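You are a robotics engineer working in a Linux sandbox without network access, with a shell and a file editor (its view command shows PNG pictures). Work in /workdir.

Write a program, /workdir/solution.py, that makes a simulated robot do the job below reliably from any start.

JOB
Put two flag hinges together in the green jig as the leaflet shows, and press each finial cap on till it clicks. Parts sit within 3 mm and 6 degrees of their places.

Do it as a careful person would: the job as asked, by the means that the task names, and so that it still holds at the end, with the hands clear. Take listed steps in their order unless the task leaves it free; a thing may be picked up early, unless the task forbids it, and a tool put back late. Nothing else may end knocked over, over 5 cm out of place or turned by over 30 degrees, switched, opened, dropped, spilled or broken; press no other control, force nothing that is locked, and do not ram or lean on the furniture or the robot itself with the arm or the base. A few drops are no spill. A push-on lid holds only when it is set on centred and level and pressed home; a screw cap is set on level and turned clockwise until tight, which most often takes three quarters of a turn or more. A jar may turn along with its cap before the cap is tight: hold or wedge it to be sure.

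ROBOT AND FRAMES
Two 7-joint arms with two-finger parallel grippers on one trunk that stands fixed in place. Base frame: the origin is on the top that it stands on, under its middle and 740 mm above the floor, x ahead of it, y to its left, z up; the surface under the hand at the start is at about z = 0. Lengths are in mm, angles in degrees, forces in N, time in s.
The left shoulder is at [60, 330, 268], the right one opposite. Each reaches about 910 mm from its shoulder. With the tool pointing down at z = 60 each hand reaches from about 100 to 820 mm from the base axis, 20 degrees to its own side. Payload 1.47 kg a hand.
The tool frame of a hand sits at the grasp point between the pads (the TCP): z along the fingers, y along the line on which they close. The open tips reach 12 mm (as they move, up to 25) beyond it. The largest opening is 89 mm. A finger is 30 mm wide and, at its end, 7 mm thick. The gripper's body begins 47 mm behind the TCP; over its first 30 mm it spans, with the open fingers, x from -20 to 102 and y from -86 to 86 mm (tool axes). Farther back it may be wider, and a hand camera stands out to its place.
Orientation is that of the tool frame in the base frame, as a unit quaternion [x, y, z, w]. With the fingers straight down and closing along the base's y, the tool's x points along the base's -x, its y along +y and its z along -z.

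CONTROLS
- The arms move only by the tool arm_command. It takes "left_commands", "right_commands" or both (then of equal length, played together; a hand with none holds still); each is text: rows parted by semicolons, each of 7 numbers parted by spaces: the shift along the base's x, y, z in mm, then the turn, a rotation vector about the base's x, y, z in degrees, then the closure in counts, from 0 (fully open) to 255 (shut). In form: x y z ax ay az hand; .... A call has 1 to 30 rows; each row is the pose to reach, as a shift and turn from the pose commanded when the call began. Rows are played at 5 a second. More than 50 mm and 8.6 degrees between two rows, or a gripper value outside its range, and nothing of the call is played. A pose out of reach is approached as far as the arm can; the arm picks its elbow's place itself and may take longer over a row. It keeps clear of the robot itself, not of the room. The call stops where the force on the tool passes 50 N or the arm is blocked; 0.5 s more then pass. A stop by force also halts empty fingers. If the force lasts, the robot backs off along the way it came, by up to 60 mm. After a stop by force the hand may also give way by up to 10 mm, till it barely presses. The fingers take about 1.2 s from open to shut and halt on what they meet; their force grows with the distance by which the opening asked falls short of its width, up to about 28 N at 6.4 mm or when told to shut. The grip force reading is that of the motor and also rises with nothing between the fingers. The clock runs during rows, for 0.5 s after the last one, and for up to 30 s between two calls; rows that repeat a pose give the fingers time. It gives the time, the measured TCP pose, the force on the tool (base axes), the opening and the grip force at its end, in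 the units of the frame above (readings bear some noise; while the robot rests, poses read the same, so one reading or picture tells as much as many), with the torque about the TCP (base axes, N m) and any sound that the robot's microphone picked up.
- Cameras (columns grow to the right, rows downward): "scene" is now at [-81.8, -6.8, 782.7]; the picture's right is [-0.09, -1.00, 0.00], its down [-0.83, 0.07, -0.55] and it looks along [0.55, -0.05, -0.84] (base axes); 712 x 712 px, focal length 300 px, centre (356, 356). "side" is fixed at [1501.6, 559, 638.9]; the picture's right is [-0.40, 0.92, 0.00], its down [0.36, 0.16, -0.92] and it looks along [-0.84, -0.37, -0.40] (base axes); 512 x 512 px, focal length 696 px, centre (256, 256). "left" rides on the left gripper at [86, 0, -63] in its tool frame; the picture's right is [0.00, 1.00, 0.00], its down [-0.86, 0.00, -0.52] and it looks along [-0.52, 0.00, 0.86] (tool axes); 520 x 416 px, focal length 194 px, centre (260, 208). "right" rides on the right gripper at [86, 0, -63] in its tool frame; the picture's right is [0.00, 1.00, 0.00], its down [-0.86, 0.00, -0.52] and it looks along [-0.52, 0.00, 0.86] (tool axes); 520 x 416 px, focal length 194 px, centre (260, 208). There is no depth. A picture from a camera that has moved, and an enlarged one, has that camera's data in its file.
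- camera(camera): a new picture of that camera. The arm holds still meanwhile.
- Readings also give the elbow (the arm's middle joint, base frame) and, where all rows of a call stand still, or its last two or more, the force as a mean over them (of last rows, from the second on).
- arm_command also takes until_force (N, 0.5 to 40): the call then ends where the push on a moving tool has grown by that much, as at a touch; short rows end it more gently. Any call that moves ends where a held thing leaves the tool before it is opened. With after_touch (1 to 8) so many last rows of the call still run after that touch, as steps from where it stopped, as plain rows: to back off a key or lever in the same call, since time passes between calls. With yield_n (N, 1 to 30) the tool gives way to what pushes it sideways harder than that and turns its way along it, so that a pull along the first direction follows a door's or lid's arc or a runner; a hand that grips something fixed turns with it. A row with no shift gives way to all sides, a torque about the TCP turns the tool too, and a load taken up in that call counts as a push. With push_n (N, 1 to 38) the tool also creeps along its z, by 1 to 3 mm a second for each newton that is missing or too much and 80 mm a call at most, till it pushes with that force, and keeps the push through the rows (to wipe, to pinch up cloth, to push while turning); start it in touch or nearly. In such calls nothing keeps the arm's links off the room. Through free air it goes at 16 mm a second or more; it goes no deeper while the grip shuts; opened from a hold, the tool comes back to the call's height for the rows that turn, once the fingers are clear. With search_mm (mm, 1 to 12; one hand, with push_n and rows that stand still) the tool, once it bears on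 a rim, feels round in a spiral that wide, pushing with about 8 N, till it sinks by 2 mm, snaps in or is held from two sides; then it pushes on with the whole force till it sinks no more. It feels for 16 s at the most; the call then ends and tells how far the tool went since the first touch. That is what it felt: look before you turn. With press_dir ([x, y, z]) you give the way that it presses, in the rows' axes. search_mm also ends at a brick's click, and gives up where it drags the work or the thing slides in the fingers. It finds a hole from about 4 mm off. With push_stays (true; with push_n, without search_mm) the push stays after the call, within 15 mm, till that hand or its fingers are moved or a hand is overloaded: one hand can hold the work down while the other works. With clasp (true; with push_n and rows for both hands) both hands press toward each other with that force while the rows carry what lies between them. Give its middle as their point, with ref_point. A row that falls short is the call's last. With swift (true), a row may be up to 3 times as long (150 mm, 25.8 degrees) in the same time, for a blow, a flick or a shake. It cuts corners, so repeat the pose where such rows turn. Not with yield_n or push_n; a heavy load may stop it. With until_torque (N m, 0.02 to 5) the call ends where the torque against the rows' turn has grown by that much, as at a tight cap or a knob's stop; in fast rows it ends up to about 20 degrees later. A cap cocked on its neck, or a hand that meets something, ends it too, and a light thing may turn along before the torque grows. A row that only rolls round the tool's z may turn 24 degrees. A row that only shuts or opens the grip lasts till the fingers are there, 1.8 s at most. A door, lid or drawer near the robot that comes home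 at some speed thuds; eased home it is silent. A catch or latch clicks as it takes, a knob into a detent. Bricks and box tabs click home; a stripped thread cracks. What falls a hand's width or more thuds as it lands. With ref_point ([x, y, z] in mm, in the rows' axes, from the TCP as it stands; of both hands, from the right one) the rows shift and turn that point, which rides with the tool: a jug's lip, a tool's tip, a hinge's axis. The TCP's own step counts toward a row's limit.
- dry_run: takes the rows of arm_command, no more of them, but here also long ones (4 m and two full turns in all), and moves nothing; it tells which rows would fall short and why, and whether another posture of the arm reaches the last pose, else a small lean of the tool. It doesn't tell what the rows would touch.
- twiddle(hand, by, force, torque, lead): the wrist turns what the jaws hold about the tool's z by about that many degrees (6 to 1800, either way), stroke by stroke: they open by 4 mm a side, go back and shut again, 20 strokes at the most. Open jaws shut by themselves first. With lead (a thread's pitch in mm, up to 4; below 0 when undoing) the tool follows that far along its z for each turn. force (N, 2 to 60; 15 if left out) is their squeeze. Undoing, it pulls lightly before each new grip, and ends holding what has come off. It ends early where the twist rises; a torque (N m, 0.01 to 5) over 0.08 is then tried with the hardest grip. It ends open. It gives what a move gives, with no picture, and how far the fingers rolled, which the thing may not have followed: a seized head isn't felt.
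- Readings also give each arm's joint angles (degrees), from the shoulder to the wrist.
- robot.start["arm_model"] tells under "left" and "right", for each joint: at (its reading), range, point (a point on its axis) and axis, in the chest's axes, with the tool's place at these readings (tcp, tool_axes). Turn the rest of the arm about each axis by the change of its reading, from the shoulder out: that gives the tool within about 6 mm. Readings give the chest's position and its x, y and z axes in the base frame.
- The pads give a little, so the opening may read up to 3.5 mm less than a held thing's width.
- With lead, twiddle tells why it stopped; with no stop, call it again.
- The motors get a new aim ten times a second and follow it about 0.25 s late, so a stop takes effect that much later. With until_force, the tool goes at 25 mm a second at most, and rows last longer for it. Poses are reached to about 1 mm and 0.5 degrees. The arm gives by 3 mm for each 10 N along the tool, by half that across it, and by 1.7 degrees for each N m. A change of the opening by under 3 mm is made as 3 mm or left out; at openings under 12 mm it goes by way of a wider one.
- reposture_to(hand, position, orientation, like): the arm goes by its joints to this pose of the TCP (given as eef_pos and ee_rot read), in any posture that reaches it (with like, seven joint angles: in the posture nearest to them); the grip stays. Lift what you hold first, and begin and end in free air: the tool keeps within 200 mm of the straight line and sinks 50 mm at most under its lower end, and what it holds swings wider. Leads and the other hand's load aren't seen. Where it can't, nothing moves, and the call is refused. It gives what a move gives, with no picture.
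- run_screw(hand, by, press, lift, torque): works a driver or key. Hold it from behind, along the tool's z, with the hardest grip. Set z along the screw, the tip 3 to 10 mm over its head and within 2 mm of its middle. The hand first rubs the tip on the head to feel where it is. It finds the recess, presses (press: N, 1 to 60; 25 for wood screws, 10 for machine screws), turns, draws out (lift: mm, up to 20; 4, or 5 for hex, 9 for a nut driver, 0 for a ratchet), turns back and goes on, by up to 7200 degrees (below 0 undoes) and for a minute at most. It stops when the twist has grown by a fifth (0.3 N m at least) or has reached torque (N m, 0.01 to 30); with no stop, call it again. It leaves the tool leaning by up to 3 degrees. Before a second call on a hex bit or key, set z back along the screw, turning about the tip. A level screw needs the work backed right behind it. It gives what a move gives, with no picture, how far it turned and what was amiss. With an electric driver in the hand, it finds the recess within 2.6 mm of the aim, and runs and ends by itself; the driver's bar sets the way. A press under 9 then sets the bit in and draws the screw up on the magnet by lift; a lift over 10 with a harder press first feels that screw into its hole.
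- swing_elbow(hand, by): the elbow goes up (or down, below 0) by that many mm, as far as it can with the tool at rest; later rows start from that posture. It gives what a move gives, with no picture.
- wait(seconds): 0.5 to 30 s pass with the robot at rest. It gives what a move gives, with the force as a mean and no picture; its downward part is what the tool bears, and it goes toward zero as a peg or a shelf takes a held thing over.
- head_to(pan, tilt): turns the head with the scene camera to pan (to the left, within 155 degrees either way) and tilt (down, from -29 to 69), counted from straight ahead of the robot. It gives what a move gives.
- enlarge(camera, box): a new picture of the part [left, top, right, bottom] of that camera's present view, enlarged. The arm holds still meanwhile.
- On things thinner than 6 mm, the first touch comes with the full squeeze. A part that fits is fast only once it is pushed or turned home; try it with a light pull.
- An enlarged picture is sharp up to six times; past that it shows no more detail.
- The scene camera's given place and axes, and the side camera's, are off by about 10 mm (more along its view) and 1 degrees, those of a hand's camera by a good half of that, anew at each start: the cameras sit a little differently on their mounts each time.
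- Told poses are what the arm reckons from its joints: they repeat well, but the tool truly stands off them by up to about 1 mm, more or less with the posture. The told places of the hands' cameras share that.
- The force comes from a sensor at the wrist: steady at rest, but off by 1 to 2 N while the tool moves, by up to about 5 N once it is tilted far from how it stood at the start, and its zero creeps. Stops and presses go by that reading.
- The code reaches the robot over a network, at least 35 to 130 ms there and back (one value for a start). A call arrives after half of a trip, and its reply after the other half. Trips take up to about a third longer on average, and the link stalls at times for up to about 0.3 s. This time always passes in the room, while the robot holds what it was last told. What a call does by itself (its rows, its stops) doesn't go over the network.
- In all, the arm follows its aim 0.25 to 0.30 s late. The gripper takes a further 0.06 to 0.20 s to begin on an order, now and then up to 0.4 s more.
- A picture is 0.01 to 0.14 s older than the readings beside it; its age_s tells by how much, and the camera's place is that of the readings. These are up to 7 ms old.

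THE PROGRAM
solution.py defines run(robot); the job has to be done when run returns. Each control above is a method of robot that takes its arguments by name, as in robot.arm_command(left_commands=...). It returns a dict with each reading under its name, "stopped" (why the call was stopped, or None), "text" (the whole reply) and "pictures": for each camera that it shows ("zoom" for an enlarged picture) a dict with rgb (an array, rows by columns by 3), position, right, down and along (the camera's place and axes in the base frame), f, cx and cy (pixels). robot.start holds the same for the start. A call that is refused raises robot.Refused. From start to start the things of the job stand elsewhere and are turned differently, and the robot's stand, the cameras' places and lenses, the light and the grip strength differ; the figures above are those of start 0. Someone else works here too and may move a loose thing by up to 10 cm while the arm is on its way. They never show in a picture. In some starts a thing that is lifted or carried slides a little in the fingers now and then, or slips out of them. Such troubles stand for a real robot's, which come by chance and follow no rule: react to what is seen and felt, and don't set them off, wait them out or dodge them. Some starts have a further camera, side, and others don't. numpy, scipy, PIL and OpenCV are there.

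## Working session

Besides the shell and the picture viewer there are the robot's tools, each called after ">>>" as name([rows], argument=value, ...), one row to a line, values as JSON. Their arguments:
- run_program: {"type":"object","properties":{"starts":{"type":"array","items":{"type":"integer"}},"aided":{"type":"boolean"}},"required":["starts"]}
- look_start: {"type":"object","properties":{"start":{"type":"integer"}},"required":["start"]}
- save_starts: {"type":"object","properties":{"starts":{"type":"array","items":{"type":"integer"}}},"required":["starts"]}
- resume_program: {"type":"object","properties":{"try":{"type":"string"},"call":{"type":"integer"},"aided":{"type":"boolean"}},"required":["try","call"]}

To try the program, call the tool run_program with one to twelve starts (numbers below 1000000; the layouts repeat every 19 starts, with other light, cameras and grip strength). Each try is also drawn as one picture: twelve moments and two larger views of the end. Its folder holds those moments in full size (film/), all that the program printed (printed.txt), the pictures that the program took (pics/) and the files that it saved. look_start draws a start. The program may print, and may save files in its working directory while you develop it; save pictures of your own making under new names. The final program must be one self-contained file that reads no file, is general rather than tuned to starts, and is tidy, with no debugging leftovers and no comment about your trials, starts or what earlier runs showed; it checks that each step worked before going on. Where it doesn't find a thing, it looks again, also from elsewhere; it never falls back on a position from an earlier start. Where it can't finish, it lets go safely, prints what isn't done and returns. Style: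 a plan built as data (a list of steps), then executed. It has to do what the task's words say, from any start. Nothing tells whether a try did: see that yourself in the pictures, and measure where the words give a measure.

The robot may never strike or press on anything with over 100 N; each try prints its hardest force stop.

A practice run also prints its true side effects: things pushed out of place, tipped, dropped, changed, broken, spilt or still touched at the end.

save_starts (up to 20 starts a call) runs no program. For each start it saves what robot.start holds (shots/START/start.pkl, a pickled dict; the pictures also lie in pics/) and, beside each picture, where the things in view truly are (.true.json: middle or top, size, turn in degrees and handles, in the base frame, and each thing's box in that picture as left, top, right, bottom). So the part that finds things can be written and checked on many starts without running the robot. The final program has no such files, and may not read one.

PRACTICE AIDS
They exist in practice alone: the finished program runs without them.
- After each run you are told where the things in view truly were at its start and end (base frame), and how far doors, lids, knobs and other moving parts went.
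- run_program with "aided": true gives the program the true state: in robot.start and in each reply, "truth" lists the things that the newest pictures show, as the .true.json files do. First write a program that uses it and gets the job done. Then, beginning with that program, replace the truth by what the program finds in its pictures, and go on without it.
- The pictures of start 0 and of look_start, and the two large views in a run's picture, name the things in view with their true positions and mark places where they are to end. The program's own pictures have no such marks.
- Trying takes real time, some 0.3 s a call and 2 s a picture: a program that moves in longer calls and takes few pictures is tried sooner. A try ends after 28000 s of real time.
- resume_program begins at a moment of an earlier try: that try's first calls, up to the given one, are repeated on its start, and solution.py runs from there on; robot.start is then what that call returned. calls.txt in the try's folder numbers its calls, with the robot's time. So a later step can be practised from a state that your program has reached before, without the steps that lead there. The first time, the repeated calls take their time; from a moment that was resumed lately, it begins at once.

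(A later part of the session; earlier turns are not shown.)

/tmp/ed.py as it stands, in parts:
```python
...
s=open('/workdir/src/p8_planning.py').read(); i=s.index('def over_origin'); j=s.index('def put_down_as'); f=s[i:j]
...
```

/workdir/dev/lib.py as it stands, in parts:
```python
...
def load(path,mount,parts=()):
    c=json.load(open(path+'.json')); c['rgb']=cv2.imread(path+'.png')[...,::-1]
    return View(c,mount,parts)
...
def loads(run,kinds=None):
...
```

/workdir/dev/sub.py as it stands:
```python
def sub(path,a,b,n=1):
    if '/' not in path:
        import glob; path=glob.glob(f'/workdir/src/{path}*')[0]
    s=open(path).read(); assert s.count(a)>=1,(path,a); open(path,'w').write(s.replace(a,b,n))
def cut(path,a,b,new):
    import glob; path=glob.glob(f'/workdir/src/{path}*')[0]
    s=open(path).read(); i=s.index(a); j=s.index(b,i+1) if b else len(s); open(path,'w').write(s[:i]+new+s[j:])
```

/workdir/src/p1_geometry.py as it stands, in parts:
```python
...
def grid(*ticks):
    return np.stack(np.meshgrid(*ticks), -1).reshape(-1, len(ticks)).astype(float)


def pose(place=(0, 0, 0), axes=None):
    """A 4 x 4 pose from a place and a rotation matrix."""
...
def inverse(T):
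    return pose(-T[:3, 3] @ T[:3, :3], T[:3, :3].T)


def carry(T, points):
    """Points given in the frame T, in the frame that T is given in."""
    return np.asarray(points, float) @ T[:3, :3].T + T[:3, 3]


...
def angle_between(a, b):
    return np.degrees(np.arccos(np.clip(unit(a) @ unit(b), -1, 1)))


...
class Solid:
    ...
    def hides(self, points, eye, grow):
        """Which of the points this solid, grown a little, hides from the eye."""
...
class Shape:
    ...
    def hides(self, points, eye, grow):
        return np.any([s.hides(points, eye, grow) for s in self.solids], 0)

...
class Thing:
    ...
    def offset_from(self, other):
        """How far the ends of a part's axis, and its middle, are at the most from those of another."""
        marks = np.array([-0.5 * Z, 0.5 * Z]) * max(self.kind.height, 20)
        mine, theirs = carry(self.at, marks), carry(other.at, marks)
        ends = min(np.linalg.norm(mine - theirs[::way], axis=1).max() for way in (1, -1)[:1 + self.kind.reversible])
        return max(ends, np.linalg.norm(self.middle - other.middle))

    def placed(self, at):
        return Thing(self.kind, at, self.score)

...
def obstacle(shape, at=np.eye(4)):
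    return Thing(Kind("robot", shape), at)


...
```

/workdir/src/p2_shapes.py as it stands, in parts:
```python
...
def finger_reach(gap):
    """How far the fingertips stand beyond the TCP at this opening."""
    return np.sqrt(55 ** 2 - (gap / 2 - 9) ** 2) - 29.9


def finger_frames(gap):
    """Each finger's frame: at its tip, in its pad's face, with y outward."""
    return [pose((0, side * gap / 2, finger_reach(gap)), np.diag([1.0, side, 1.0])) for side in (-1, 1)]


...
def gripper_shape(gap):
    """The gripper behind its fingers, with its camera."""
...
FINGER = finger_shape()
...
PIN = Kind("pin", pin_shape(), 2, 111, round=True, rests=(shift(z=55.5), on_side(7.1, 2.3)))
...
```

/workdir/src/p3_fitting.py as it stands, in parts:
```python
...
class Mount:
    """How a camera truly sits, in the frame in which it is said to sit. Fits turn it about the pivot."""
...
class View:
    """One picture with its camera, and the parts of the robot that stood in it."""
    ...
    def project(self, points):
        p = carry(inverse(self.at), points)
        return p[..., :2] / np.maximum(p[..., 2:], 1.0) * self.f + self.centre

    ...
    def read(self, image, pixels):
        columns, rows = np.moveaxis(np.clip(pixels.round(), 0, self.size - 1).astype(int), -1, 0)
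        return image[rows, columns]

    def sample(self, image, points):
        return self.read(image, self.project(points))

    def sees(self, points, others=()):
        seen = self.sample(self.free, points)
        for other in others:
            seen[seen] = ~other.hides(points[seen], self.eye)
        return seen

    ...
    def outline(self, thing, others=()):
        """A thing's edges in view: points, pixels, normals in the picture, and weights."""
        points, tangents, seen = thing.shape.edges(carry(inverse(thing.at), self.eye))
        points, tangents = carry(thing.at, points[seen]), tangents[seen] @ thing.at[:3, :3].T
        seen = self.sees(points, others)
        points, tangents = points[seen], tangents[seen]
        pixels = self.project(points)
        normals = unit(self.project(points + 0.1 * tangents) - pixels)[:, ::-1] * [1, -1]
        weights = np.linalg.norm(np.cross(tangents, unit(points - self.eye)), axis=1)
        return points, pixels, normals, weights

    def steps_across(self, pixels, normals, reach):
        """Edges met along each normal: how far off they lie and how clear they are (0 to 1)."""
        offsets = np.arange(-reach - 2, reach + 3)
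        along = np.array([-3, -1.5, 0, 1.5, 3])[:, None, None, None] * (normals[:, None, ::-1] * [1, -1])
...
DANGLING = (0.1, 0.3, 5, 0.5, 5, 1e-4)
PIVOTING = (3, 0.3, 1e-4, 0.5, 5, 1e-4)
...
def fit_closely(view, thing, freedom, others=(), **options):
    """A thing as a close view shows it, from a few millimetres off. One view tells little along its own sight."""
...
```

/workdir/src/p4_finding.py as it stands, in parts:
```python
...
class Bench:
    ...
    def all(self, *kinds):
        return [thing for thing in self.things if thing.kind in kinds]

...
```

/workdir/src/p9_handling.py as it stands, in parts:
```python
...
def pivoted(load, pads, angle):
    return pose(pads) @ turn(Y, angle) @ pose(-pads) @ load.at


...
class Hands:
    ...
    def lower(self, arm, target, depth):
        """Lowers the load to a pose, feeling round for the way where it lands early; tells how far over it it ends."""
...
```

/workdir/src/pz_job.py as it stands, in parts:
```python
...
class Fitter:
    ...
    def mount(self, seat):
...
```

```bash
cd /workdir; cat src/pz_job.py src/p7_looking.py
```

```text
# ---------------------------------------------------------------- the job

GOOD_ENOUGH = (14, 30, 75)      # the costs under which no further route of one, two or three transfers is looked for


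@dataclass(frozen=True)
class Seat:
    """A part's place in one of the two hinges."""
    name: str
    kind: Kind
    bottom: float           # the height of its underside
    floor: float            # the fingers stay over this height
    flag: float             # degrees from pointing outward
    end: int                # 0 or 1: at which end of the jig

    def __str__(self):
        return f"{self.name} of hinge {self.end + 1}"

    @property
    def depth(self):
        return (JIG_TOP if self.kind is PIN else PIN_TIP) - self.bottom

    def at(self, jig):
        height = self.bottom + self.kind.height / 2
        return jig.at @ turn(Z, 180 * self.end) @ shift(SOCKET_X, 0, height) @ turn(Z, self.flag)

    def goal(self, jig):
        poses = self.at(jig) @ (SPINS if self.kind.round else SPINS[:1])
        return Goal(poses, self.floor, self.depth)


LAYERS = [("pin", PIN, SOCKET_FLOOR, 40, 0), ("lower leaf", LEAF, 18, 36, 0), ("thrust ring", RING, 58, 50, 0),
          ("upper leaf", LEAF, 66, 84, 180), ("washer", WASHER, 106, 100, 0), ("cap", CAP, 112, 102, 0)]
SEATS = [Seat(*layer, end) for layer in LAYERS for end in (0, 1)]
LAST_SEATS = {seat.kind: seat for seat in SEATS}


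class Fitter:
    """Does the steps of the plan."""

    def __init__(self, robot):
        self.rig, self.bench = Rig(robot), Bench()
        self.mover = Mover(self.rig, self.bench)
        self.lookout, self.planner = Lookout(self.mover), Planner(self.mover)
        self.hands = Hands(self.planner)
        self.clicked = {}       # seat -> whether its part clicked as it was put there

    def aim(self, arm, seat):
        """How far off its known place the socket or the tip of the pin is seen."""
        place = seat.at(self.bench.jig)[:3, 3]
        if seat.kind is PIN:
            mark, point = self.bench.jig, place * [1, 1, 0] + JIG_TOP * Z
        else:
            mark = self.bench.mounted[SEATS[seat.end]]
            point = carry(mark.at, (PIN.height / 2 - 4) * Z)
        view = arm.view(point, 24)
        view.robot_parts.append(arm.load.placed(arm.at @ arm.load.at))
        seen = fit_closely(view, mark, ACROSS_ONLY, self.bench.besides(mark))
        log("aim", seen.middle - mark.middle, "%.2f" % seen.score)
        if seen.score < 0.3 or seen.offset_from(mark) > 5:
            seen = mark
        return (carry(seen.at @ inverse(mark.at), point) - place) * [1, 1, 0]

    def best_route(self, seat):
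        """The first transfer of the best route by which a part can get to a seat, or None."""
        goal = seat.goal(self.bench.jig)
        parts = sorted(self.bench.loose(seat.kind), key=lambda part: distance(part.at, goal.poses[0]))
        best = None
        for (hops, good_enough), part in itertools.product(enumerate(GOOD_ENOUGH, 1), parts):
            if not best or best.cost > good_enough:
                routes = filter(None, [best, self.planner.route(part, goal, hops)])
                best = min(routes, key=lambda transfer: transfer.cost, default=None)
        return best

    def aside(self, part):
        """A transfer that puts a part down on a free spot, at best one from which it goes to a seat; or None."""
        goal = LAST_SEATS[part.kind].goal(self.bench.jig)
        return self.planner.route(part, goal, 2) or next(self.planner.stops(part), None)

    def next_transfer(self, seat):
        """Takes a part toward a seat, or else moves one that keeps a hand from doing so."""
        transfer, due = self.best_route(seat), self.bench.loose(seat.kind)
        for other in self.bench.loose(*PARTS):
            if not transfer and any(0 < distance(part.at, other.at) < 130 for part in due):
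                with self.bench.supposing(without=[other]):
                    helps = self.best_route(seat)
                transfer = helps and self.aside(other)
        if not transfer:
            for part in due:
                self.lookout.examine(part)
            raise Trouble(f"no {seat.kind.name} " + ("can be taken there" if due else "is found"))
        return transfer

    def will_be_shut_in(self, part):
        """Whether the hinges, as far as they are built by then, will keep the hands from a part."""
        seat, jig = LAST_SEATS[part.kind], self.bench.jig
        if jig.clearance(part.middle[None])[0] > 110:
            return False
        with self.bench.supposing(also=[Thing(other.kind, other.at(jig)) for other in SEATS[:SEATS.index(seat)]]):
            return not (self.planner.route(part, seat.goal(jig), 1) or any(self.planner.stops(part)))

    def find_on_pin(self, seat):
        """Looks from two sides for a part at a seat or higher up its pin; notes it if it is there."""
        due = Thing(seat.kind, seat.at(self.bench.jig))
        views = self.lookout.views_of(due.at[:3, 3], 280, 100)
        coarse = [view.shrunk(2) for view in views]
        rises, angles = np.arange(0, seat.depth + 1, 4), np.arange(0, 360, 360 if seat.kind.round else 7.5)
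        guesses = [due.placed(lifted(due.at, rise) @ turn(Z, angle)) for rise, angle in grid(rises, angles)]
        guesses = guesses[:1] + sorted(guesses[1:], key=lambda guess: -agreement(coarse, guess, self.bench.things))[:8]
        for guess in guesses:
            fit(views, {guess: THREADED}, self.bench.things, blurs=(6, 4, 3, 2, 1.5, 1))
            guess.score = agreement(coarse, guess, self.bench.things)
        part = max(guesses, key=lambda guess: guess.score)
        log("on pin", desc(part), part.score, part.offset_from(due))
        if part.score > 0.55:
            self.bench.things.append(part)
            if part.offset_from(due) < HOME:
                self.bench.mounted[seat] = part

    def check_seat(self, arm, seat, part):
        """Sees that a part that was let go is in its seat."""
        seen = fit_closely(arm.view(part.middle, part.shape.radius + 12), part, ACROSS, self.bench.things)
        log("check", seen.middle - part.middle, rotation_vector(part.at, seen.at), "%.2f" % seen.score)
        if seen.score > 0.5 and seen.offset_from(part) < 2 and part.lowest < seat.bottom + HOME:
            self.bench.things.append(part)
            self.bench.mounted[seat] = part
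        else:
            self.find_on_pin(seat)
        if seat not in self.bench.mounted:
            raise Trouble(f"the {seat.name} is not seen in its place")

    def carry_out(self, transfer, seat=None):
        """Makes a transfer. If it goes wrong, empties the hand and finds out where the part now is."""
        arm, part = transfer.arm, transfer.part
        log_transfer(transfer)
        try:
            self.hands.pick(transfer)
            if transfer.goal.depth:
                self.check_seat(arm, seat, self.hands.put(arm, transfer.goal, transfer.put, lambda: self.aim(arm, seat)))
            else:
                self.lookout.examined.add(self.hands.put_by(arm, transfer.goal, transfer.put))
        except Trouble as trouble:
            log("TROUBLE", trouble)
            place = arm.at[:3, 3]
            if part in self.bench.things:
                place = part.middle
                self.planner.failures += [transfer.pick.at] * (part not in self.hands.unseen)
                self.lookout.examine(part)
            elif arm.holds():
                self.planner.failures.append(transfer.put.at)
                self.lookout.examine(self.hands.set_down(arm))
            elif arm.load:
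                arm.load = None
                if transfer.goal.depth and np.linalg.norm((place - transfer.end[:3, 3])[:2]) < 70:
                    self.find_on_pin(seat)
            self.lookout.take_stock([part.kind], place)
            raise

    def put_aside(self, parts):
        for part in parts:
            transfer = part in self.bench.things and self.aside(part)
            if transfer:
                self.carry_out(transfer)

    def empty_hands(self):
        for arm in self.rig.arms:
            if arm.holds():
                self.lookout.examine(self.hands.set_down(arm))
            arm.load = None

    def get_bearings(self):
        self.lookout.get_bearings()

    def find_parts(self):
        self.lookout.take_stock(PARTS, self.bench.jig.middle)

    def make_room(self):
        self.put_aside(self.bench.on_jig())
        self.put_aside(filter(self.will_be_shut_in, self.bench.loose(LEAF, RING, WASHER, CAP)))

    def mount(self, seat):
        for _ in range(6):
            if not self.bench.loose(seat.kind):
                self.lookout.take_stock([seat.kind], self.bench.jig.middle)
            self.put_aside(self.bench.on_jig())
            clicks = self.rig.clicks
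            self.carry_out(self.next_transfer(seat), seat)
            if seat in self.bench.mounted:
                self.clicked[seat] = self.rig.clicks > clicks
                return
        raise Trouble(f"the {seat.name} gets no nearer to its place")

    def press(self, seat):
        if seat not in self.bench.mounted:
            self.mount(seat)
        cap, clicks = self.bench.mounted[seat], self.rig.clicks
        if self.clicked[seat]:
            return
        if not self.hands.press(cap):
            del self.bench.mounted[seat]
            self.lookout.examine(cap)
            raise Trouble("the cap is not felt on its pin")
        if self.rig.clicks == clicks:
            raise Trouble("the cap did not click")

    def look_over(self, end):
        """Sees from two sides that all the parts of a hinge are in their places."""
        seats = [seat for seat in SEATS if seat.end == end and seat.kind is not PIN]
        views = self.lookout.views_of(SEATS[end].at(self.bench.jig)[:3, 3] + 15 * Z, 300, 85)
        for seat in seats:
            part = self.bench.mounted[seat]
            seen = [fit_closely(view, part, ACROSS, self.bench.besides(part)) for view in views]
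            log("over", seat.name, ["%.2f %.1f" % (one.score, one.offset_from(part)) for one in seen])
            if not any(one.score > 0.3 and one.offset_from(part) < HOME for one in seen):
                raise Trouble(f"the {seat.name} is not seen in its place")

    def stand_clear(self):
        """Empties the hands and takes them out of the way."""
        with suppress(Trouble):
            self.empty_hands()
        for arm in self.rig.arms:
            self.mover.park(arm)


@dataclass(frozen=True)
class Step:
    """One step of the plan; its action checks its own work, and raises Trouble where that fell short."""
    title: str
    action: Callable
    arguments: tuple = ()
    tries: int = 6


PLAN = [
    Step("find the jig and set up the cameras", Fitter.get_bearings, tries=2),
    Step("find the parts", Fitter.find_parts, tries=2),
    Step("make room for the hinges", Fitter.make_room),
    *(Step(f"put the {seat} in its place", Fitter.mount, (seat,)) for seat in SEATS),
    *(Step(f"press the {seat} on till it clicks", Fitter.press, (seat,), 4) for seat in SEATS if seat.kind is CAP),
    *(Step(f"see that hinge {end + 1} is whole", Fitter.look_over, (end,), 2) for end in (0, 1)),
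]


def perform(fitter, step):
    """Tries a step till it works, or has failed too often; tells whether it worked."""
    for _ in range(step.tries):
        log_step(fitter, step)
        try:
            fitter.empty_hands()
            step.action(fitter, *step.arguments)
            return True
        except Trouble as trouble:
            print(f"Trying to {step.title}: {trouble}.")
    return False


def run(robot):
    fitter, steps = Fitter(robot), list(PLAN)
    while steps and perform(fitter, steps[0]):
        steps.pop(0)
    fitter.stand_clear()
    print("\n".join(f"Not done: {step.title}." for step in steps) or "Both hinges are together and capped.")


# ---------------------------------------------------------------- looking round

TILE = 180.0            # the radius of one picture when the bench is searched


class Lookout:
    """Takes the cameras round the bench and keeps what is known of it up to date."""

    def __init__(self, mover):
        self.mover, self.rig, self.bench = mover, mover.rig, mover.bench
        self.examined = set()

    def calibrate(self, arm):
        """Learns from its fingers how a hand's camera sits."""
        for roll in (arm.joints[6], 0, 80, -80):
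            self.mover.roll(arm, roll)
            views, fingers = [], []
            for gap in (22, WIDEST):
                arm.set_gap(gap)
                for at in finger_frames(arm.gap):
                    views.append(arm.in_hand(arm.view(carry(arm.at @ at, (0, 3, -20)), 36), []))
                    fingers.append(obstacle(FINGER, at))
            if fit_mount(views, fingers) > 0.7:
                return
            arm.mount.error = np.eye(4)
        raise Trouble(f"the {arm.side} camera does not make out its fingers")

    def all_round(self, arm):
        """Views to all sides from where a hand is."""
        views = []
        for roll in np.copysign(125, arm.joints[6]) * np.array([1, 0, -1]):
            self.mover.roll(arm, roll)
            views.append(arm.view())
        return views

    def note_fixtures(self, views):
        """Adds the fixtures that are not known yet and show in these views; gives the new boards."""
        if self.bench.missing([JIG]):
            jig = self.bench.find_fixture(views, JIG, 250 * X, 650)
            if not jig:
                return []
            self.bench.things.append(jig)
        known = self.bench.all(*BOARDS)
        for kind in self.bench.missing([LEAFLET]) + [PIN_BOARD] * (len(BOARDS) - len(known)):
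            self.bench.things += filter(None, [self.bench.find_fixture(views, kind, self.bench.jig.middle, 560)])
        return [board for board in self.bench.all(*BOARDS) if board not in known]

    def find_fixtures(self, views):
        """Finds the fixtures in these views, or else from elsewhere; gives the new boards."""
        boards = self.note_fixtures(views) if views else []
        for point in ((400, 0, 0), (350, 350, 0), (350, -350, 0), (650, 200, 0), (650, -200, 0)):
            if len(self.bench.all(*FIXTURES)) < len(FIXTURES):
                with suppress(Trouble):
                    views = views[-5:] + [self.mover.face(np.array(point), 560).view()]
                    boards += self.note_fixtures(views)
        return boards

    def views_of(self, point, away, radius, count=2, arms=()):
        """Views of a place from different sides, by one hand."""
        views = []
        for _ in range(count):
            arms = [self.mover.face(point, away, [view.eye for view in views], arms)]
            views.append(arms[0].view(point, radius))
        return views

    def true_up(self, arm):
        """Learns from the jig just where a hand's camera points."""
        jig = self.bench.jig
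        views = self.views_of(jig.middle, 420, 160, 3, [arm])
        trial, before = jig.placed(jig.at), arm.mount.error
        fit(views, {trial: ON_TOP_NEARLY}, self.bench.all(LEAFLET), {arm.mount: SWIVEL},
            blurs=(8, 6, 5, 4, 3, 3, 2, 2, 1.5, 1.5, 1, 1))
        if agreement(views, trial, self.bench.all(LEAFLET)) < 0.45:
            arm.mount.error = before
        else:
            jig.at = level_poses(np.array([[*trial.at[:2, 3], heading(trial.at[:, 0])]]))[0]

    def inspect(self, board):
        views = self.views_of(board.middle, 420, 160)
        self.bench.identify(views, board)
        self.bench.update(views)

    def get_bearings(self):
        """Finds the fixtures before an arm swings, and sets up both cameras."""
        for arm in self.rig.arms:
            self.mover.rise(arm)
        for arm in self.rig.arms:
            self.calibrate(arm)
        boards = self.find_fixtures([view for arm in self.rig.arms for view in self.all_round(arm)])
        if self.bench.missing([JIG]):
            raise Trouble("the green jig is not to be seen")
        for arm in sorted(self.rig.arms, key=lambda arm: -np.linalg.norm(arm.chain.shoulder - self.bench.jig.middle)):
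            with suppress(Trouble):
                self.true_up(arm)
        for board in boards:
            with suppress(Trouble):
                self.inspect(board)

    def overlooks(self, arm, point):
        """Whether a hand's camera has a good view of the bench round a point."""
        whole = arm.whole_view()
        around = point + grid((-110, 0, 110), (-110, 0, 110), (0,))
        return angle_between(whole.eye - point, Z) < 36 and whole.sees(around, self.bench.all(LEAFLET)).all()

    def comb(self, stations, kinds, away):
        """Looks at each station from two sides till no part of these kinds is missing."""
        pending = [(station, []) for station in stations]
        while pending and self.lacks(kinds):
            first, earlier = pending[0]
            try:
                arm = self.mover.face(first, away, [view.eye for view in earlier])
            except Trouble:
                pending.pop(0)
                continue
            eye = arm.whole_view().eye
            for station, views in pending[:8]:
                fresh = all(angle_between(view.eye - station, eye - station) > 15 for view in views)
                if self.bench.missing(kinds) and (station is first or fresh and self.overlooks(arm, station)):
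                    views.append(arm.view(station, TILE))
                    if len(views) == 2:
                        self.bench.update(views)
            pending = [entry for entry in pending if len(entry[1]) < 2]

    def take_stock(self, kinds, middle):
        """Makes sure of where the parts of these kinds are; searches outward from a point for those that are missing."""
        if len(self.bench.all(*BOARDS)) < len(BOARDS):
            for board in self.find_fixtures([]):
                self.inspect(board)
        jig = self.bench.jig
        for centre, counts, away in ((middle, (5, 3), 470), (jig.middle, (6, 4), 380), (jig.middle, (7, 5), 470)):
            ticks = (205 * (np.arange(count) - (count - 1) / 2) for count in counts)
            stations = centre * [1, 1, 0] + grid(*ticks, (10,)) @ jig.at[:3, :3].T
            self.comb(sorted(stations, key=lambda station: np.linalg.norm(station - middle)), kinds, away)

    def examine(self, part):
        """Takes a close look at a part and at what is round it."""
        self.examined.add(part)
        with suppress(Trouble):
            self.bench.update(self.views_of(part.middle, 290, 125), part)
        log("examined", desc(part), part in self.bench.things)

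    def lacks(self, kinds):
        """Whether a part of these kinds is missing, once those that were not made out well have had a close look."""
        for _ in range(12):
            doubtful = [part for part in self.bench.loose(*PARTS) if part not in self.examined
                        and (0 < part.score < 2 * PART_SEEN or part.kind is CAP or part.at[2, 2] < 0.999)]
            if doubtful and not self.bench.missing(kinds):
                self.examine(max(doubtful, key=lambda part: part.shape.radius))
        return bool(self.bench.missing(kinds))
```

```bash
cd /workdir; cat src/p4_finding.py
```

```text
# ---------------------------------------------------------------- finding things in pictures

PART_SEEN, FIXTURE_SEEN = 3.2, 0.25     # the scores from which things count as seen
LEANING = 0.8                           # the share of its score that is left to a part that does not lie flat


def level_poses(places):
    """Poses on the table for rows of x, y and heading."""
    poses = np.tile(np.eye(4), (len(places), 1, 1))
    poses[:, :2, 3] = places[:, :2]
    poses[:, :3, :3] = Rotation.from_rotvec(places[:, 2:] * Z, degrees=True).as_matrix()
    return poses


def contrast(views, kind, places, inset):
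    """How well a fixture's tint ends just where its face would end, for rows of x, y and heading."""
    face = kind.shape.solids[0]
    rim = [((s, side, 1), side * Y) for side in (-1, 1) for s in (-0.8, -0.4, 0, 0.4, 0.8)]
    rim += [((side, s, 1), side * X) for side in (-1, 1) for s in (-0.6, 0, 0.6)]
    pairs = carry(face.at, [[face.half * point + way * inset * out for point, out in rim] for way in (-1, 1)])
    poses = level_poses(places)
    inner, outer = pairs[:, None] @ poses[:, :3, :3].transpose(0, 2, 1) + poses[:, None, :3, 3]
    steps = np.array([view.sample(view.tinted(kind.tint), inner) - view.sample(view.tinted(kind.tint), outer)
                      for view in views])
    count = np.isfinite(steps).sum(0)
    steps = np.nansum(np.clip(steps, -0.5, 1), 0) / np.maximum(count, 1)
    return steps.sum(1) / np.maximum((count > 0).sum(1), 0.7 * len(rim))


def drawings(views, places):
    """The share of the leaflet's nine panels that would show some green, for rows of x, y and heading."""
    panels = grid((-135, 0, 135), (-110, -25, 60), (1,))[:, None] + grid((-36, -12, 12, 36), (-18, 0, 18), (0,))
    poses = level_poses(places) @ LEAFLET.shape.solids[0].at
    points = panels @ poses[:, None, :3, :3].transpose(0, 1, 3, 2) + poses[:, None, None, :3, 3]
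    green, seen = False, False
    for view in views:
        tint = view.sample(view.tinted(GREEN) - np.nanmedian(view.tinted(GREEN)), points)
        light = view.sample(view.tinted(LIGHT) - np.nanmedian(view.tinted(LIGHT)), points)
        green = green | ((tint > 0.25).any(-1) & (light > 0.7).any(-1))
        seen = seen | np.isfinite(tint).all(-1)
    return green.sum(1) / np.maximum((seen | green).sum(1), 6)


def locate(views, kind, middle, reach):
    """The likeliest places of a fixture within reach of a point, the best first."""
    def scores(places, insets):
        outline = np.mean([contrast(views, kind, places, inset) for inset in insets], 0)
        return 0.6 * outline + 0.4 * drawings(views, places) if kind is LEAFLET else outline

    ticks = np.arange(-reach, reach + 1, 28)
    places = grid(ticks, ticks, np.arange(0, 360 if kind is LEAFLET else 180, 12))
    places = places[np.hypot(places[:, 0], places[:, 1]) <= reach] + [*middle[:2], 0]
    places = places[np.argsort(-contrast(views, kind, places, 22))[:2000]]
    places = places[np.argsort(-scores(places, (22,)))]
    found = []
    while len(places) and len(found) < 10:
        best = places[0]
        places = places[(np.abs(places - best) > [45, 45, 20]).any(1)]
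        for step, inset in ((8, 14), (4, 7), (1.5, 4)):
            near = best + grid(*[np.arange(-4, 5) * step] * 3) * [1, 1, 0.3]
            near_scores = contrast(views, kind, near, inset)
            best = near[near_scores > near_scores.max() - 0.01].mean(0)
        found.append(Thing(kind, level_poses(best[None])[0], scores(best[None], (6, 12, 20))[0]))
    return sorted(found, key=lambda thing: -thing.score)


def over_origin(kind, at):
    """The pose in this attitude with the part's middle over the origin and its lowest point on the table."""
    part = Thing(kind, at)
    return pose(-part.middle * [1, 1, 0] - part.lowest * Z) @ at


@lru_cache(maxsize=None)
def attitudes(kind):
    """The ways in which a part may stand, lie or lean on a top, each at all headings, over the origin."""
    groups = []
    for at in (*kind.rests, *(turn(Y, lean) for lean in kind.leans)):
        at = over_origin(kind, at)
        count = 1 if kind.round and at[2, 2] > 0.99 else int(1.25 * kind.shape.radius)
        groups.append([turn(Z, 360 * i / count) @ at for i in range(count)])
    return groups


def has_its_colour(view, part):
    """A washer is brass, a cap black, and the rest steel."""
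    covered = view.silhouette([part])
    width = 2 * int(8 * view.scale(part.middle)) + 1
    around = cv2.dilate(covered, np.ones((width, width))) - covered
    inside, outside = (np.log(view.rgb[(mask > 0) & view.free] + 8.0) for mask in (covered, around))
    if not len(inside) or not len(outside):
        return False
    brass = np.percentile(inside[:, 1] - inside[:, 2], 55) > 0.45
    light = np.percentile(inside.mean(1), 60 if part.kind is CAP else 92) - np.median(outside.mean(1))
    return brass == (part.kind is WASHER) and (light < 0.05 if part.kind is CAP else light > -0.1)


def fits_in(part, others):
    """Whether a part can be where it seems to be: on something, and not in it."""
    points = carry(part.at, part.shape.skin(4))
    room = clearance(points, others, 6)
    return room.min() < 5 and (room < -2).mean() < 0.15 + 0.2 * (part.kind is PIN)


def is_borne(part, others):
    """Whether a part's weight comes down among the points on which it lies."""
    points = carry(part.at, part.shape.skin(4))
    feet = points[(clearance(points, others, 3) < 2) & (points[:, 2] < part.lowest + 2), :2].astype(np.float32)
    weight = (0.4 * part.at[:3, 3] + 0.6 * part.middle)[:2]
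    return len(feet) > 0 and cv2.pointPolygonTest(cv2.convexHull(feet), tuple(weight), True) > -3


class Strays:
    """The edges in a view that the known things do not account for."""

    def __init__(self, view, things):
        self.view = view
        self.scale = view.scale(view.on_level(view.size / 2, 15))
        lines = np.zeros(view.size[::-1], np.uint8)
        for thing in things:
            for pixel in view.outline(thing, view.screens(thing, things))[1].round().astype(int):
                cv2.circle(lines, tuple(pixel), int(0.5 * thing.shape.spacing * self.scale + 1), 1, -1)
        self.known = lines | view.silhouette([thing for thing in things if thing.kind not in TOPS]) | ~view.free
        sharp = cv2.GaussianBlur(view.tones, (0, 0), 0.6) - 0.7 * cv2.GaussianBlur(view.tones, (0, 0), 6)
        dx, dy = (cv2.Scharr(sharp, -1, *way, scale=0.04) for way in ((1, 0), (0, 1)))
        self.products = [product.mean(-1) for product in (dx * dx, dx * dy, dy * dy)]
        least = 10 * max(3.0, 2.2 * view.grain)
        edges = cv2.Canny(np.int16(10 * dx), np.int16(10 * dy), least, 1.4 * least, L2gradient=True)
        self.edges = (edges > 0) & (cv2.dilate(self.known, np.ones((2 * int(self.scale + 0.5) + 1,) * 2)) == 0)

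    def crowds(self):
        """Points on the bench round which such edges run both ways, the clearest first."""
        weights = self.edges * self.scale / (self.products[0] + self.products[2] + 1e-6)
        xx, xy, yy = (cv2.GaussianBlur(weights * product, (0, 0), 8 * self.scale) for product in self.products)
        crowd = xx + yy - np.hypot(xx - yy, 2 * xy)
        peaks = (crowd > 0.018) & (crowd == cv2.dilate(crowd, np.ones((int(30 * self.scale),) * 2)))
        return self.view.on_level(np.argwhere(peaks)[np.argsort(-crowd[peaks]), ::-1], 15)

    def length_round(self, point):
        """The length of such edges within 25 mm of a point."""
        pixels = np.argwhere(self.edges)[:, ::-1]
        return (np.linalg.norm(pixels - self.view.project(point), axis=1) < 25 * self.scale).sum() / self.scale

    def merit(self, part, others):
        """The length of the edges that a part would account for, less that of its edges that are lacking."""
        met, shown = self.view.support(part, others, self.known)
        covered = cv2.dilate(self.view.silhouette([part]), np.ones((5, 5))) > 0
        return 0.5 * met - 0.8 * (shown - met) + 0.8 * self.edges[covered].sum() / self.scale


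def in_plain_view(views, thing, others, share=0.7):
    points = carry(thing.at, thing.shape.skin(4 * thing.shape.spacing))
    points = points[points[:, 2] >= np.median(points[:, 2])]
    return all(view.sees(points, view.screens(thing, others)).mean() > share for view in views)


def up_at_rest(part):
    """The direction that would point up if a part lay in the nearest attitude of rest."""
    ups = [part.at[:3, :3] @ (rest[2, :3] * [1, flip, flip])
           for rest, flip in itertools.product(part.kind.rests, (1, -1)[:1 + part.kind.reversible])]
    return max(ups, key=lambda up: up[2])


def squared_up(part, slack):
    """A part's pose, set exactly into an attitude of rest if it is within some degrees of one."""
    at = part.at @ turn(X, 180) if part.kind.reversible and part.at[2, 2] < 0 else part.at
    if part.kind.round:
        at = frame(at[:3, 3], at[:3, 2], -Z + 1e-3 * X)
    up = up_at_rest(part.placed(at))
    if angle_between(up, Z) < slack:
        return pose(part.middle) @ turn(np.cross(up, Z), angle_between(up, Z)) @ pose(-part.middle) @ at
    return at


def is_leaning(part):
    return angle_between(up_at_rest(part.placed(squared_up(part, 0))), Z) > 3


class Bench:
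    """What is known of the things on the table."""

    def __init__(self):
        self.things = []
        self.mounted = {}       # seat -> the part that sits there

    def all(self, *kinds):
        return [thing for thing in self.things if thing.kind in kinds]

    def loose(self, *kinds):
        return [part for part in self.all(*kinds) if part not in self.mounted.values()]

    def besides(self, thing):
        return [other for other in self.things if other is not thing]

    def missing(self, kinds):
        return [kind for kind in kinds if len(self.all(kind)) < kind.count]

    @property
    def jig(self):
        return self.all(JIG)[0]

    def depth_on_pin(self, part):
        """How far down a pin in the jig a part is; 0 if it is on none."""
        for pin in self.mounted.values():
            if pin.kind is PIN and np.linalg.norm((part.at - pin.at)[:2, 3]) < 5:
                return max(PIN_TIP - part.lowest, 0)
        return 0

    def is_hemmed_in(self, part):
        """Whether something that stands higher than a part's underside is close beside it."""
        points = carry(part.at, part.shape.skin(8))[:, None] + grid((-12, 0, 12), (-12, 0, 12), (3,))
        return clearance(points, self.besides(part), 1).min() < 0

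    def on_jig(self):
        """The loose parts that lie on the jig."""
        return [part for part in self.loose(*PARTS)
                if self.jig.clearance(part.middle[None] * [1, 1, 0] + 5 * Z)[0] < 0 and not self.depth_on_pin(part)]

    @contextmanager
    def supposing(self, without=(), also=()):
        """For a while, the bench as it would be without some things and with some others."""
        things = self.things
        self.things = [thing for thing in things if thing not in without] + list(also)
        try:
            yield
        finally:
            self.things = things

    def find_fixture(self, views, kind, middle, reach):
        """The fixture of this kind that the views bear out best, apart from those that are known; or None."""
        found = []
        for guess in locate(views, kind, middle, reach):
            fit(views, {guess: ON_TOP}, self.things, blurs=(6, 5, 4, 3, 2, 1.5, 1))
            foot = carry(guess.at, guess.shape.skin(20)) * [1, 1, 0] + Z
            guess.score = agreement(views, guess, self.things) * np.clip(guess.score / 0.5, 0, 1)
            if guess.score > FIXTURE_SEEN and (clearance(foot, self.all(*FIXTURES), 1) < 0).mean() < 0.03:
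                found.append(guess)
        return max(found, key=lambda guess: guess.score, default=None)

    def identify(self, views, board):
        """Tells from its pegs and holes which board this is, and which way round."""
        guesses = [Thing(kind, board.at @ turn(Z, spin)) for kind in BOARDS for spin in (0, 180)]
        with self.supposing(without=[board]):
            for guess in guesses:
                fit(views, {guess: ON_TOP}, self.things, blurs=(6, 4, 3, 2, 1.5, 1))
                guess.score = agreement(views, guess, self.things)
        best = max(guesses, key=lambda guess: guess.score)
        board.kind, board.at = best.kind, best.at

    def settle(self, part, way, reach):
        """Moves a part by up to reach mm along a downward way, or back, to where it rests on the table or a top."""
        points = carry(part.at, part.shape.skin(4))
        falls = [-points[:, 2].min() / way[2]]
        for top in self.all(*TOPS):
            plate = top.shape.solids[0]
            depths = (2 * plate.half[2] - points[:, 2]) / way[2]
            over = plate.clearance(carry(inverse(top.at), points + depths[:, None] * way - 2 * Z)) < -1.5
            falls.append(depths[over].min(initial=np.inf))
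        part.at = pose(way * min((fall for fall in falls if abs(fall) < reach), default=0)) @ part.at

    def guesses(self, strays, point, kind):
        """Poses round a point in which a part would roughly match the stray edges of one view."""
        view = strays.view
        edge_map = EdgeMap(view, point, 2.2 * kind.shape.radius + 20, strays.known)
        for group in attitudes(kind):
            parts = [Thing(kind, at) for at in group]
            place = view.on_level(view.project(point), parts[0].middle[2]) * [1, 1, 0]
            matches = [edge_map.slide(part.placed(pose(place) @ part.at), 0.9 * kind.shape.radius) for part in parts]
            peaks = [match for i, match in enumerate(matches)
                     if match.score >= max(0.2, matches[i - 1].score, matches[(i + 1) % len(matches)].score)]
            for match in sorted(peaks, key=lambda peak: -peak.score)[:2]:
                self.settle(match, unit(match.middle - view.eye), 40)
                yield match

    def best_of(self, evidence, candidates):
        """Fits the candidates to the views; gives the one that accounts best for their stray edges, or None."""
        if not candidates:
            return None
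        views = [strays.view for strays in evidence]
        near = [thing for thing in self.things if thing.clearance(candidates[0].middle[None])[0] < 200]
        coarse = [view.shrunk(view.scale(candidates[0].middle) / 1.2) for view in views]
        for part in candidates:
            fit(coarse, {part: RESTING}, near, blurs=(2.5, 1.6, 1))
        candidates = [part for part in candidates if any(has_its_colour(view, part) for view in coarse)]
        candidates = sorted(candidates, key=lambda part: -agreement(coarse, part, near))[:8]

        def weigh(part, freedom):
            fit(views, {part: freedom}, near, blurs=(3, 2, 1.5, 1, 0.8, 0.8))
            part.score = np.mean([strays.merit(part, near) for strays in evidence]) / part.shape.radius
            return part.score

        found = []
        for part in sorted(candidates, key=lambda part: -weigh(part, FREE))[:3]:
            flat = part.placed(squared_up(part, 25))
            self.settle(flat, unit(part.middle - np.mean([view.eye for view in views], 0)), 10)
            weigh(flat, ON_TOP)
            part.at, part.score = squared_up(part, 0), LEANING * part.score
            self.settle(part, -Z, 4)
            may_be_flat = not is_leaning(flat) and is_borne(flat, near)
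            found += [flat] * may_be_flat + [part] * bool(not may_be_flat or part.offset_from(flat) > 3)
        return max((part for part in found if part.score > PART_SEEN and fits_in(part, near)),
                   key=lambda part: part.score, default=None)

    def check_fixtures(self, views):
        for leaflet in self.all(LEAFLET):
            fit(views, {leaflet: (2, 2, 1e-4, 1e-4, 1e-4, 0.1)}, self.things)
        for board in self.all(*BOARDS):
            if in_plain_view(views, board, (), 0.6):
                fit(views, {board: ON_TOP}, self.things)
                if agreement(views, board, self.things) < FIXTURE_SEEN:
                    self.things.remove(board)

    def check_nests(self, views):
        """Sees which holes and pegs hold a part; gives those parts."""
        nested = []
        for top, kind in itertools.product(self.all(*TOPS), PARTS):
            for nest in NESTS.get((top.kind, kind), ()):
                part = Thing(kind, top.at @ pose(nest))
                known = [other for other in self.all(kind) if distance(other.at, part.at) < 6]
                others = [thing for thing in self.things if thing not in known]
                if in_plain_view(views, part, others, 0.6) and not set(known) & {*self.mounted.values()}:
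                    fit(views, {part: NESTED if kind is PIN else SLIDING}, others)
                    there = agreement(views, part, others) > 0.5 and any(has_its_colour(view, part) for view in views)
                    known = [part.placed(squared_up(part, 10))] * bool(there)
                    self.things = others + known
                nested += known
        return nested

    def check_part(self, views, part, afresh):
        """Measures a part again, if asked afresh with no regard to how it seemed to lie; forgets it if it is gone."""
        self.things.remove(part)
        evidence = [Strays(view, self.things) for view in views]
        guesses = self.guesses(evidence[0], part.middle, part.kind) if afresh else ()
        found = self.best_of(evidence, [part.placed(part.at), *guesses])
        if found:
            part.at, part.score = found.at, found.score
            self.things.append(part)

    def discover(self, views):
        """Adds the parts that account for stray edges."""
        evidence = [Strays(view, self.things) for view in views]
        for first, point in [(i, point) for i, strays in enumerate(evidence) for point in strays.crowds()[:12]]:
            if min(strays.length_round(point) for strays in evidence) > 25:
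                kinds = dict.fromkeys([LEAF, RING, CAP, *self.missing(PARTS)])
                guesses = [guess for kind in kinds for guess in self.guesses(evidence[first], point, kind)]
                part = self.best_of(evidence, guesses)
                if part and in_plain_view(views, part, self.things, 0.6):
                    self.things.append(part)
                    evidence = [Strays(view, self.things) for view in views]

    def update(self, views, doubted=None):
        """Brings what is known of one place up to date with views of it from different sides."""
        self.check_fixtures(views)
        nested = self.check_nests(views)
        for part in self.loose(*PARTS):
            if part not in nested and in_plain_view(views, part, self.things, 0.4 if part is doubted else 0.85):
                self.check_part(views, part, part is doubted)
        self.discover(views)
```

```bash
cd /workdir; head -12 dev/lib.py; cat > dev/e_pin.py <<'E'
import sys; sys.path.insert(0,'/workdir/dev')
from lib import *
import os
f='/tmp/pinloads.pkl'
out=[]
for d in sorted(glob.glob('/workdir/runs/02[678]_*')):
    run=os.path.basename(d)
    if not os.path.exists(d+'/loads.pkl'): continue
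    txt=open(d+'/out.txt').read().split('\n')
    snd=[int(l.split()[0]) for l in txt if len(l.split())>1 and l.split()[1].lower()=='sound']
    for n,v,t,c,x,tool in loads(run,['pin']):
        felt=any(0<n-s<5 for s in snd)
        out.append((run,n,felt,{k:v.picture[k] for k in('rgb','f','cx','cy','position','along','right')},v.mount.error,t.at,c,x and x.get('tilt'),tool))
pickle.dump(out,open(f,'wb')); print(len(out))
E
python3 dev/e_pin.py
```

```text
import glob,json,pickle,sys,os,time
for _f in sorted(glob.glob('/workdir/src/p*.py')): exec(compile(open(_f).read(),_f,'exec'))
exec(open('/workdir/dev/rec.py').read())
np.set_printoptions(precision=2,suppress=True,linewidth=170)
def load(path,mount,parts=()):
    c=json.load(open(path+'.json')); c['rgb']=cv2.imread(path+'.png')[...,::-1]
    return View(c,mount,parts)
def draw(view,things,others=(),k=1,gamma=.8,label=None):
    im=cv2.resize(view.rgb[...,::-1],None,fx=k,fy=k,interpolation=cv2.INTER_CUBIC); im=(255*(im/255.)**gamma).astype(np.uint8)
    for t in things:
        P,px,n,w=view.outline(t,view.screens(t,[*things,*others]))
        if not len(px): continue
88
```

```bash
cd /workdir; cp -r src /tmp/src_before; python3 - <<'E'
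exec(open('dev/sub.py').read())
sub('p3','''        seen = self.sample(self.free, points)
        for other in others:
''','''        pixels = self.project(points)
        seen = self.read(self.free, pixels)
        before = ~seen & ((pixels > 3) & (pixels < self.size - 4)).all(1)
        for part in self.robot_parts:
            before[before] = ~part.hides(points[before], self.eye)
        seen |= before
        for other in others:
''')
E
cat > dev/e_pin2.py <<'E'
import sys; sys.path.insert(0,'/workdir/dev')
from lib import *
import lib
D=pickle.load(open('/tmp/pinloads.pkl','rb'))
hand=[obstacle(gripper_shape(10)),*(obstacle(FINGER,a) for a in finger_frames(10))]
pads=(finger_reach(10)-7)*Z
def old_sees(self,points,others=()):
    seen=self.sample(self.free,points)
    for other in others: seen[seen]=~other.hides(points[seen],self.eye)
    return seen
if sys.argv[1]=='old': View.sees=old_sees
R=[]
t0=time.time()
for run,n,felt,pic,err,at,c,tilt,tool in D:
    m=Mount(); m.error=err; v=View(pic,m,hand); pin=Thing(PIN,at)
    way,freedom=(X,PIVOTING) if felt else (Z,DANGLING)
    G=[pin.placed(pivoted(pin,pads,a)@pose(s*way)) for s,a in grid(np.arange(-9,7,3),np.arange(-25,26,5))]
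    S=[fit_closely(v,g,freedom,axes=g.at[:3,:3],pivot=pads) for g in G]
    R.append([(s.at,s.score) for s in S])
pickle.dump(R,open('/tmp/pinfits_%s.pkl'%sys.argv[1],'wb')); print(time.time()-t0)
E
python3 dev/e_pin2.py old & python3 dev/e_pin2.py new; wait
cat > dev/e_pin3.py <<'E'
import sys; sys.path.insert(0,'/workdir/dev')
from lib import *
D=pickle.load(open('/tmp/pinloads.pkl','rb')); pads=(finger_reach(10)-7)*Z
Rs={k:pickle.load(open(f'/tmp/pinfits_{k}.pkl','rb')) for k in('old','new')}
for i,(run,n,felt,pic,err,at,c,tilt,tool) in enumerate(D):
    pin=Thing(PIN,at); s=''; big=False
    for k,w in (('old',0),('new',0),('new',.03)):
        S=[Thing(PIN,a,sc) for a,sc in Rs[k][i]]
        ax=lambda t:abs(carry(inverse(t.at),pads)[0]-carry(inverse(pin.at),pads)[0])
        b=max(S,key=lambda t:t.score-.004*t.offset_from(pin)-w*ax(t))
        e=b.middle-c if c is not None else np.zeros(3); tl=angle_between((tool@b.at)[:3,2],Z)
        big|= np.abs(e).max()>1.6 or abs(tl-(tilt or 0))>2
        s+=' | %5.1f %5.1f t%4.1f ax%.1f s%.2f'%(e[0],e[2],tl,ax(b),b.score)
    if big: print(run[1:3],run[9:],n,'F' if felt else ' ','t',tilt,s)
E
python3 dev/e_pin3.py
```

```text
96.95749020576477
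140.97375512123108
26 5 188   t 0  |   0.9  -1.6 t 1.8 ax0.1 s0.80 |   0.9  -1.6 t 1.8 ax0.1 s0.80 |   1.0  -1.6 t 1.9 ax0.1 s0.80
27 11 146   t 2  |  -2.9   1.8 t 2.3 ax0.0 s0.71 |  -2.9   1.9 t 2.3 ax0.0 s0.70 |  -2.9   1.9 t 2.3 ax0.0 s0.70
27 11 148   t 1  |  -2.3   1.5 t 0.1 ax0.0 s0.77 |  -2.2   1.5 t 0.1 ax0.0 s0.76 |  -2.2   1.5 t 0.1 ax0.0 s0.76
27 11 165   t 3  |  -2.8   2.1 t 4.2 ax0.1 s0.74 |  -2.8   2.1 t 4.2 ax0.0 s0.74 |  -2.9   2.2 t 4.2 ax0.0 s0.74
27 11 167   t 2  |  -1.6   0.8 t 2.5 ax0.1 s0.74 |  -2.4   6.9 t 0.3 ax0.0 s0.71 |  -2.4   6.9 t 0.3 ax0.0 s0.71
27 11 287   t 95  |   1.2  -2.7 t93.9 ax0.0 s0.61 |   1.2  -2.7 t93.9 ax0.0 s0.61 |   1.2  -2.7 t93.9 ax0.0 s0.61
27 11 315   t 0  |   0.1   1.5 t 5.6 ax0.0 s0.69 |   0.1   1.5 t 5.6 ax0.0 s0.69 |   0.1   1.5 t 5.6 ax0.0 s0.69
27 12 194   t 2  |  -4.3   2.4 t 1.1 ax0.1 s0.69 |  -4.3   2.3 t 1.1 ax0.1 s0.68 |  -4.3   2.3 t 1.1 ax0.1 s0.68
27 12 196   t 1  |  -1.8   2.4 t 0.9 ax0.3 s0.71 |  -1.8   2.4 t 0.9 ax0.3 s0.70 |  -1.9   2.5 t 1.0 ax0.1 s0.70
27 12 206   t 6  |   1.0   0.3 t 2.8 ax0.0 s0.77 |   1.0   0.2 t 2.7 ax0.1 s0.77 |   1.0   0.3 t 2.8 ax0.0 s0.76
27 12 214   t 10  |  -0.0   2.2 t 8.5 ax0.3 s0.76 |  -0.0   2.2 t 8.5 ax0.3 s0.76 |  -0.2   2.3 t 8.8 ax0.0 s0.76
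27 12 226   t 10  |   1.5   3.7 t 5.1 ax0.2 s0.77 |   1.6   3.6 t 5.1 ax0.0 s0.77 |   1.6   3.6 t 5.1 ax0.0 s0.77
27 12 228   t 1  |  -1.7   6.8 t 0.3 ax0.3 s0.71 |  -1.7   6.8 t 0.3 ax0.3 s0.71 |  -1.8   7.0 t 0.2 ax0.1 s0.71
27 9 80   t 0  |  -1.5   3.9 t 1.2 ax0.1 s0.77 |  -1.6   0.6 t 0.7 ax0.0 s0.74 |  -1.6   0.6 t 0.7 ax0.0 s0.74
28 12 325 F t 0  |   1.2  -0.1 t 2.6 ax2.8 s0.71 |  -0.8  -0.1 t 0.4 ax0.0 s0.70 |  -0.8  -0.1 t 0.4 ax0.0 s0.70
28 14 151   t 0  |  -0.1  -1.7 t 0.8 ax0.1 s0.76 |  -0.0  -1.7 t 0.8 ax0.1 s0.75 |   0.0  -1.8 t 0.9 ax0.0 s0.75
28 16 112   t 0  |  -2.4   1.8 t 2.4 ax0.0 s0.83 |  -2.4   1.8 t 2.4 ax0.0 s0.83 |  -2.4   1.8 t 2.4 ax0.0 s0.83
28 16 114   t 2  |  -2.5   2.4 t 0.2 ax0.1 s0.82 |  -2.6   2.5 t 0.1 ax0.0 s0.81 |  -2.6   2.5 t 0.1 ax0.0 s0.81
28 16 119 F t 2  |  -0.8  -0.3 t 1.9 ax3.9 s0.86 |  -0.8  -0.3 t 1.9 ax3.9 s0.85 |  -3.3   0.3 t 1.3 ax0.0 s0.76
28 17 159   t 0  |   0.3  -1.8 t 1.0 ax0.0 s0.73 |   0.3  -1.7 t 0.9 ax0.0 s0.73 |   0.3  -1.8 t 1.0 ax0.0 s0.73
28 17 164 F t 0  |   3.5   0.4 t 5.7 ax5.0 s0.71 |   0.6  -0.1 t 2.2 ax0.6 s0.67 |   0.6  -0.1 t 2.2 ax0.6 s0.67
28 17 166   t 6  |   3.9   1.1 t 0.2 ax0.0 s0.70 |   3.9   1.1 t 0.2 ax0.0 s0.69 |   3.9   1.1 t 0.2 ax0.0 s0.69
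28 17 174   t 9  |   2.9   3.3 t 1.6 ax0.0 s0.76 |   2.9   3.5 t 1.6 ax0.0 s0.74 |   2.9   3.5 t 1.6 ax0.0 s0.74
28 17 176   t 7  |   3.6  -0.1 t 1.2 ax0.0 s0.74 |   3.5   0.1 t 1.3 ax0.1 s0.72 |   3.6  -0.0 t 1.2 ax0.0 s0.72
28 17 181 F t 7  |   3.6   0.8 t 1.7 ax1.0 s0.75 |   3.6   0.8 t 1.7 ax1.0 s0.74 |   3.6   0.8 t 1.7 ax1.0 s0.74
28 17 189   t 10  |   2.7   0.9 t 4.4 ax0.0 s0.72 |   2.7   0.9 t 4.4 ax0.0 s0.71 |   2.7   0.9 t 4.4 ax0.0 s0.71
28 17 191   t 6  |   3.4   0.7 t 0.1 ax0.0 s0.75 |   3.4   0.7 t 0.1 ax0.0 s0.74 |   3.4   0.7 t 0.1 ax0.0 s0.74
28 17 196 F t 6  |   3.4   0.3 t 0.1 ax0.1 s0.73 |   3.4   0.3 t 0.1 ax0.1 s0.72 |   3.4   0.3 t 0.1 ax0.1 s0.72
28 17 221 F t 0  |  -0.5  -0.2 t 0.4 ax2.1 s0.73 |  -0.5  -0.2 t 0.4 ax2.1 s0.72 |   1.3  -0.1 t 2.4 ax0.5 s0.69
28 17 260   t 1  |   0.6   0.9 t 4.6 ax0.1 s0.77 |   0.6   0.9 t 4.6 ax0.1 s0.77 |   0.6   0.9 t 4.6 ax0.1 s0.77
28 17 262   t 4  |   0.3   1.1 t 0.2 ax0.5 s0.76 |   0.3   1.1 t 0.2 ax0.5 s0.76 |   0.3   1.1 t 0.2 ax0.5 s0.76
28 17 267 F t 5  |   0.9  -0.9 t 0.4 ax1.6 s0.75 |   0.9  -0.9 t 0.4 ax1.6 s0.75 |   0.9  -0.9 t 0.4 ax1.6 s0.75
28 17 275   t 5  |   2.3   0.0 t 3.3 ax0.1 s0.72 |   2.3   0.0 t 3.3 ax0.1 s0.72 |   2.3   0.0 t 3.3 ax0.1 s0.72
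28 17 277   t 8  |   2.2  -1.0 t 3.0 ax0.1 s0.73 |   2.2  -1.0 t 3.0 ax0.1 s0.73 |   2.2  -1.0 t 2.9 ax0.1 s0.73
28 17 282 F t 8  |   0.5   0.7 t 2.7 ax1.9 s0.74 |   0.5   0.7 t 2.7 ax1.9 s0.74 |   0.5   0.7 t 2.7 ax1.9 s0.74
28 17 290   t 10  |   0.7  -1.2 t 5.7 ax0.4 s0.68 |   0.7  -1.2 t 5.7 ax0.4 s0.68 |   1.1   0.4 t 3.4 ax0.2 s0.67
28 17 292   t 5  |   0.8  -2.0 t 0.8 ax0.7 s0.71 |   0.8  -2.0 t 0.8 ax0.7 s0.71 |   0.8  -2.0 t 0.8 ax0.7 s0.71
28 17 297 F t 4  |   0.6   0.1 t 0.3 ax2.6 s0.76 |   0.6   0.1 t 0.3 ax2.6 s0.76 |   0.7  -0.8 t 0.8 ax1.9 s0.74
28 17 299   t 4  |   0.1   1.3 t 0.6 ax0.0 s0.73 |   0.2   1.3 t 0.6 ax0.1 s0.73 |   0.2   1.3 t 0.6 ax0.1 s0.73
28 17 307   t 7  |   0.5   1.6 t 2.1 ax0.4 s0.74 |   0.5   1.6 t 2.1 ax0.4 s0.74 |   0.5   1.6 t 2.1 ax0.4 s0.74
28 17 309   t 5  |  -0.2   1.4 t 0.3 ax0.3 s0.66 |  -0.2   1.4 t 0.3 ax0.3 s0.66 |  -0.1   1.0 t 0.6 ax0.0 s0.66
28 17 328   t 0  |  -0.4   2.7 t 2.3 ax0.1 s0.75 |  -0.8   4.9 t 3.1 ax0.0 s0.75 |  -0.8   4.9 t 3.1 ax0.0 s0.75
```

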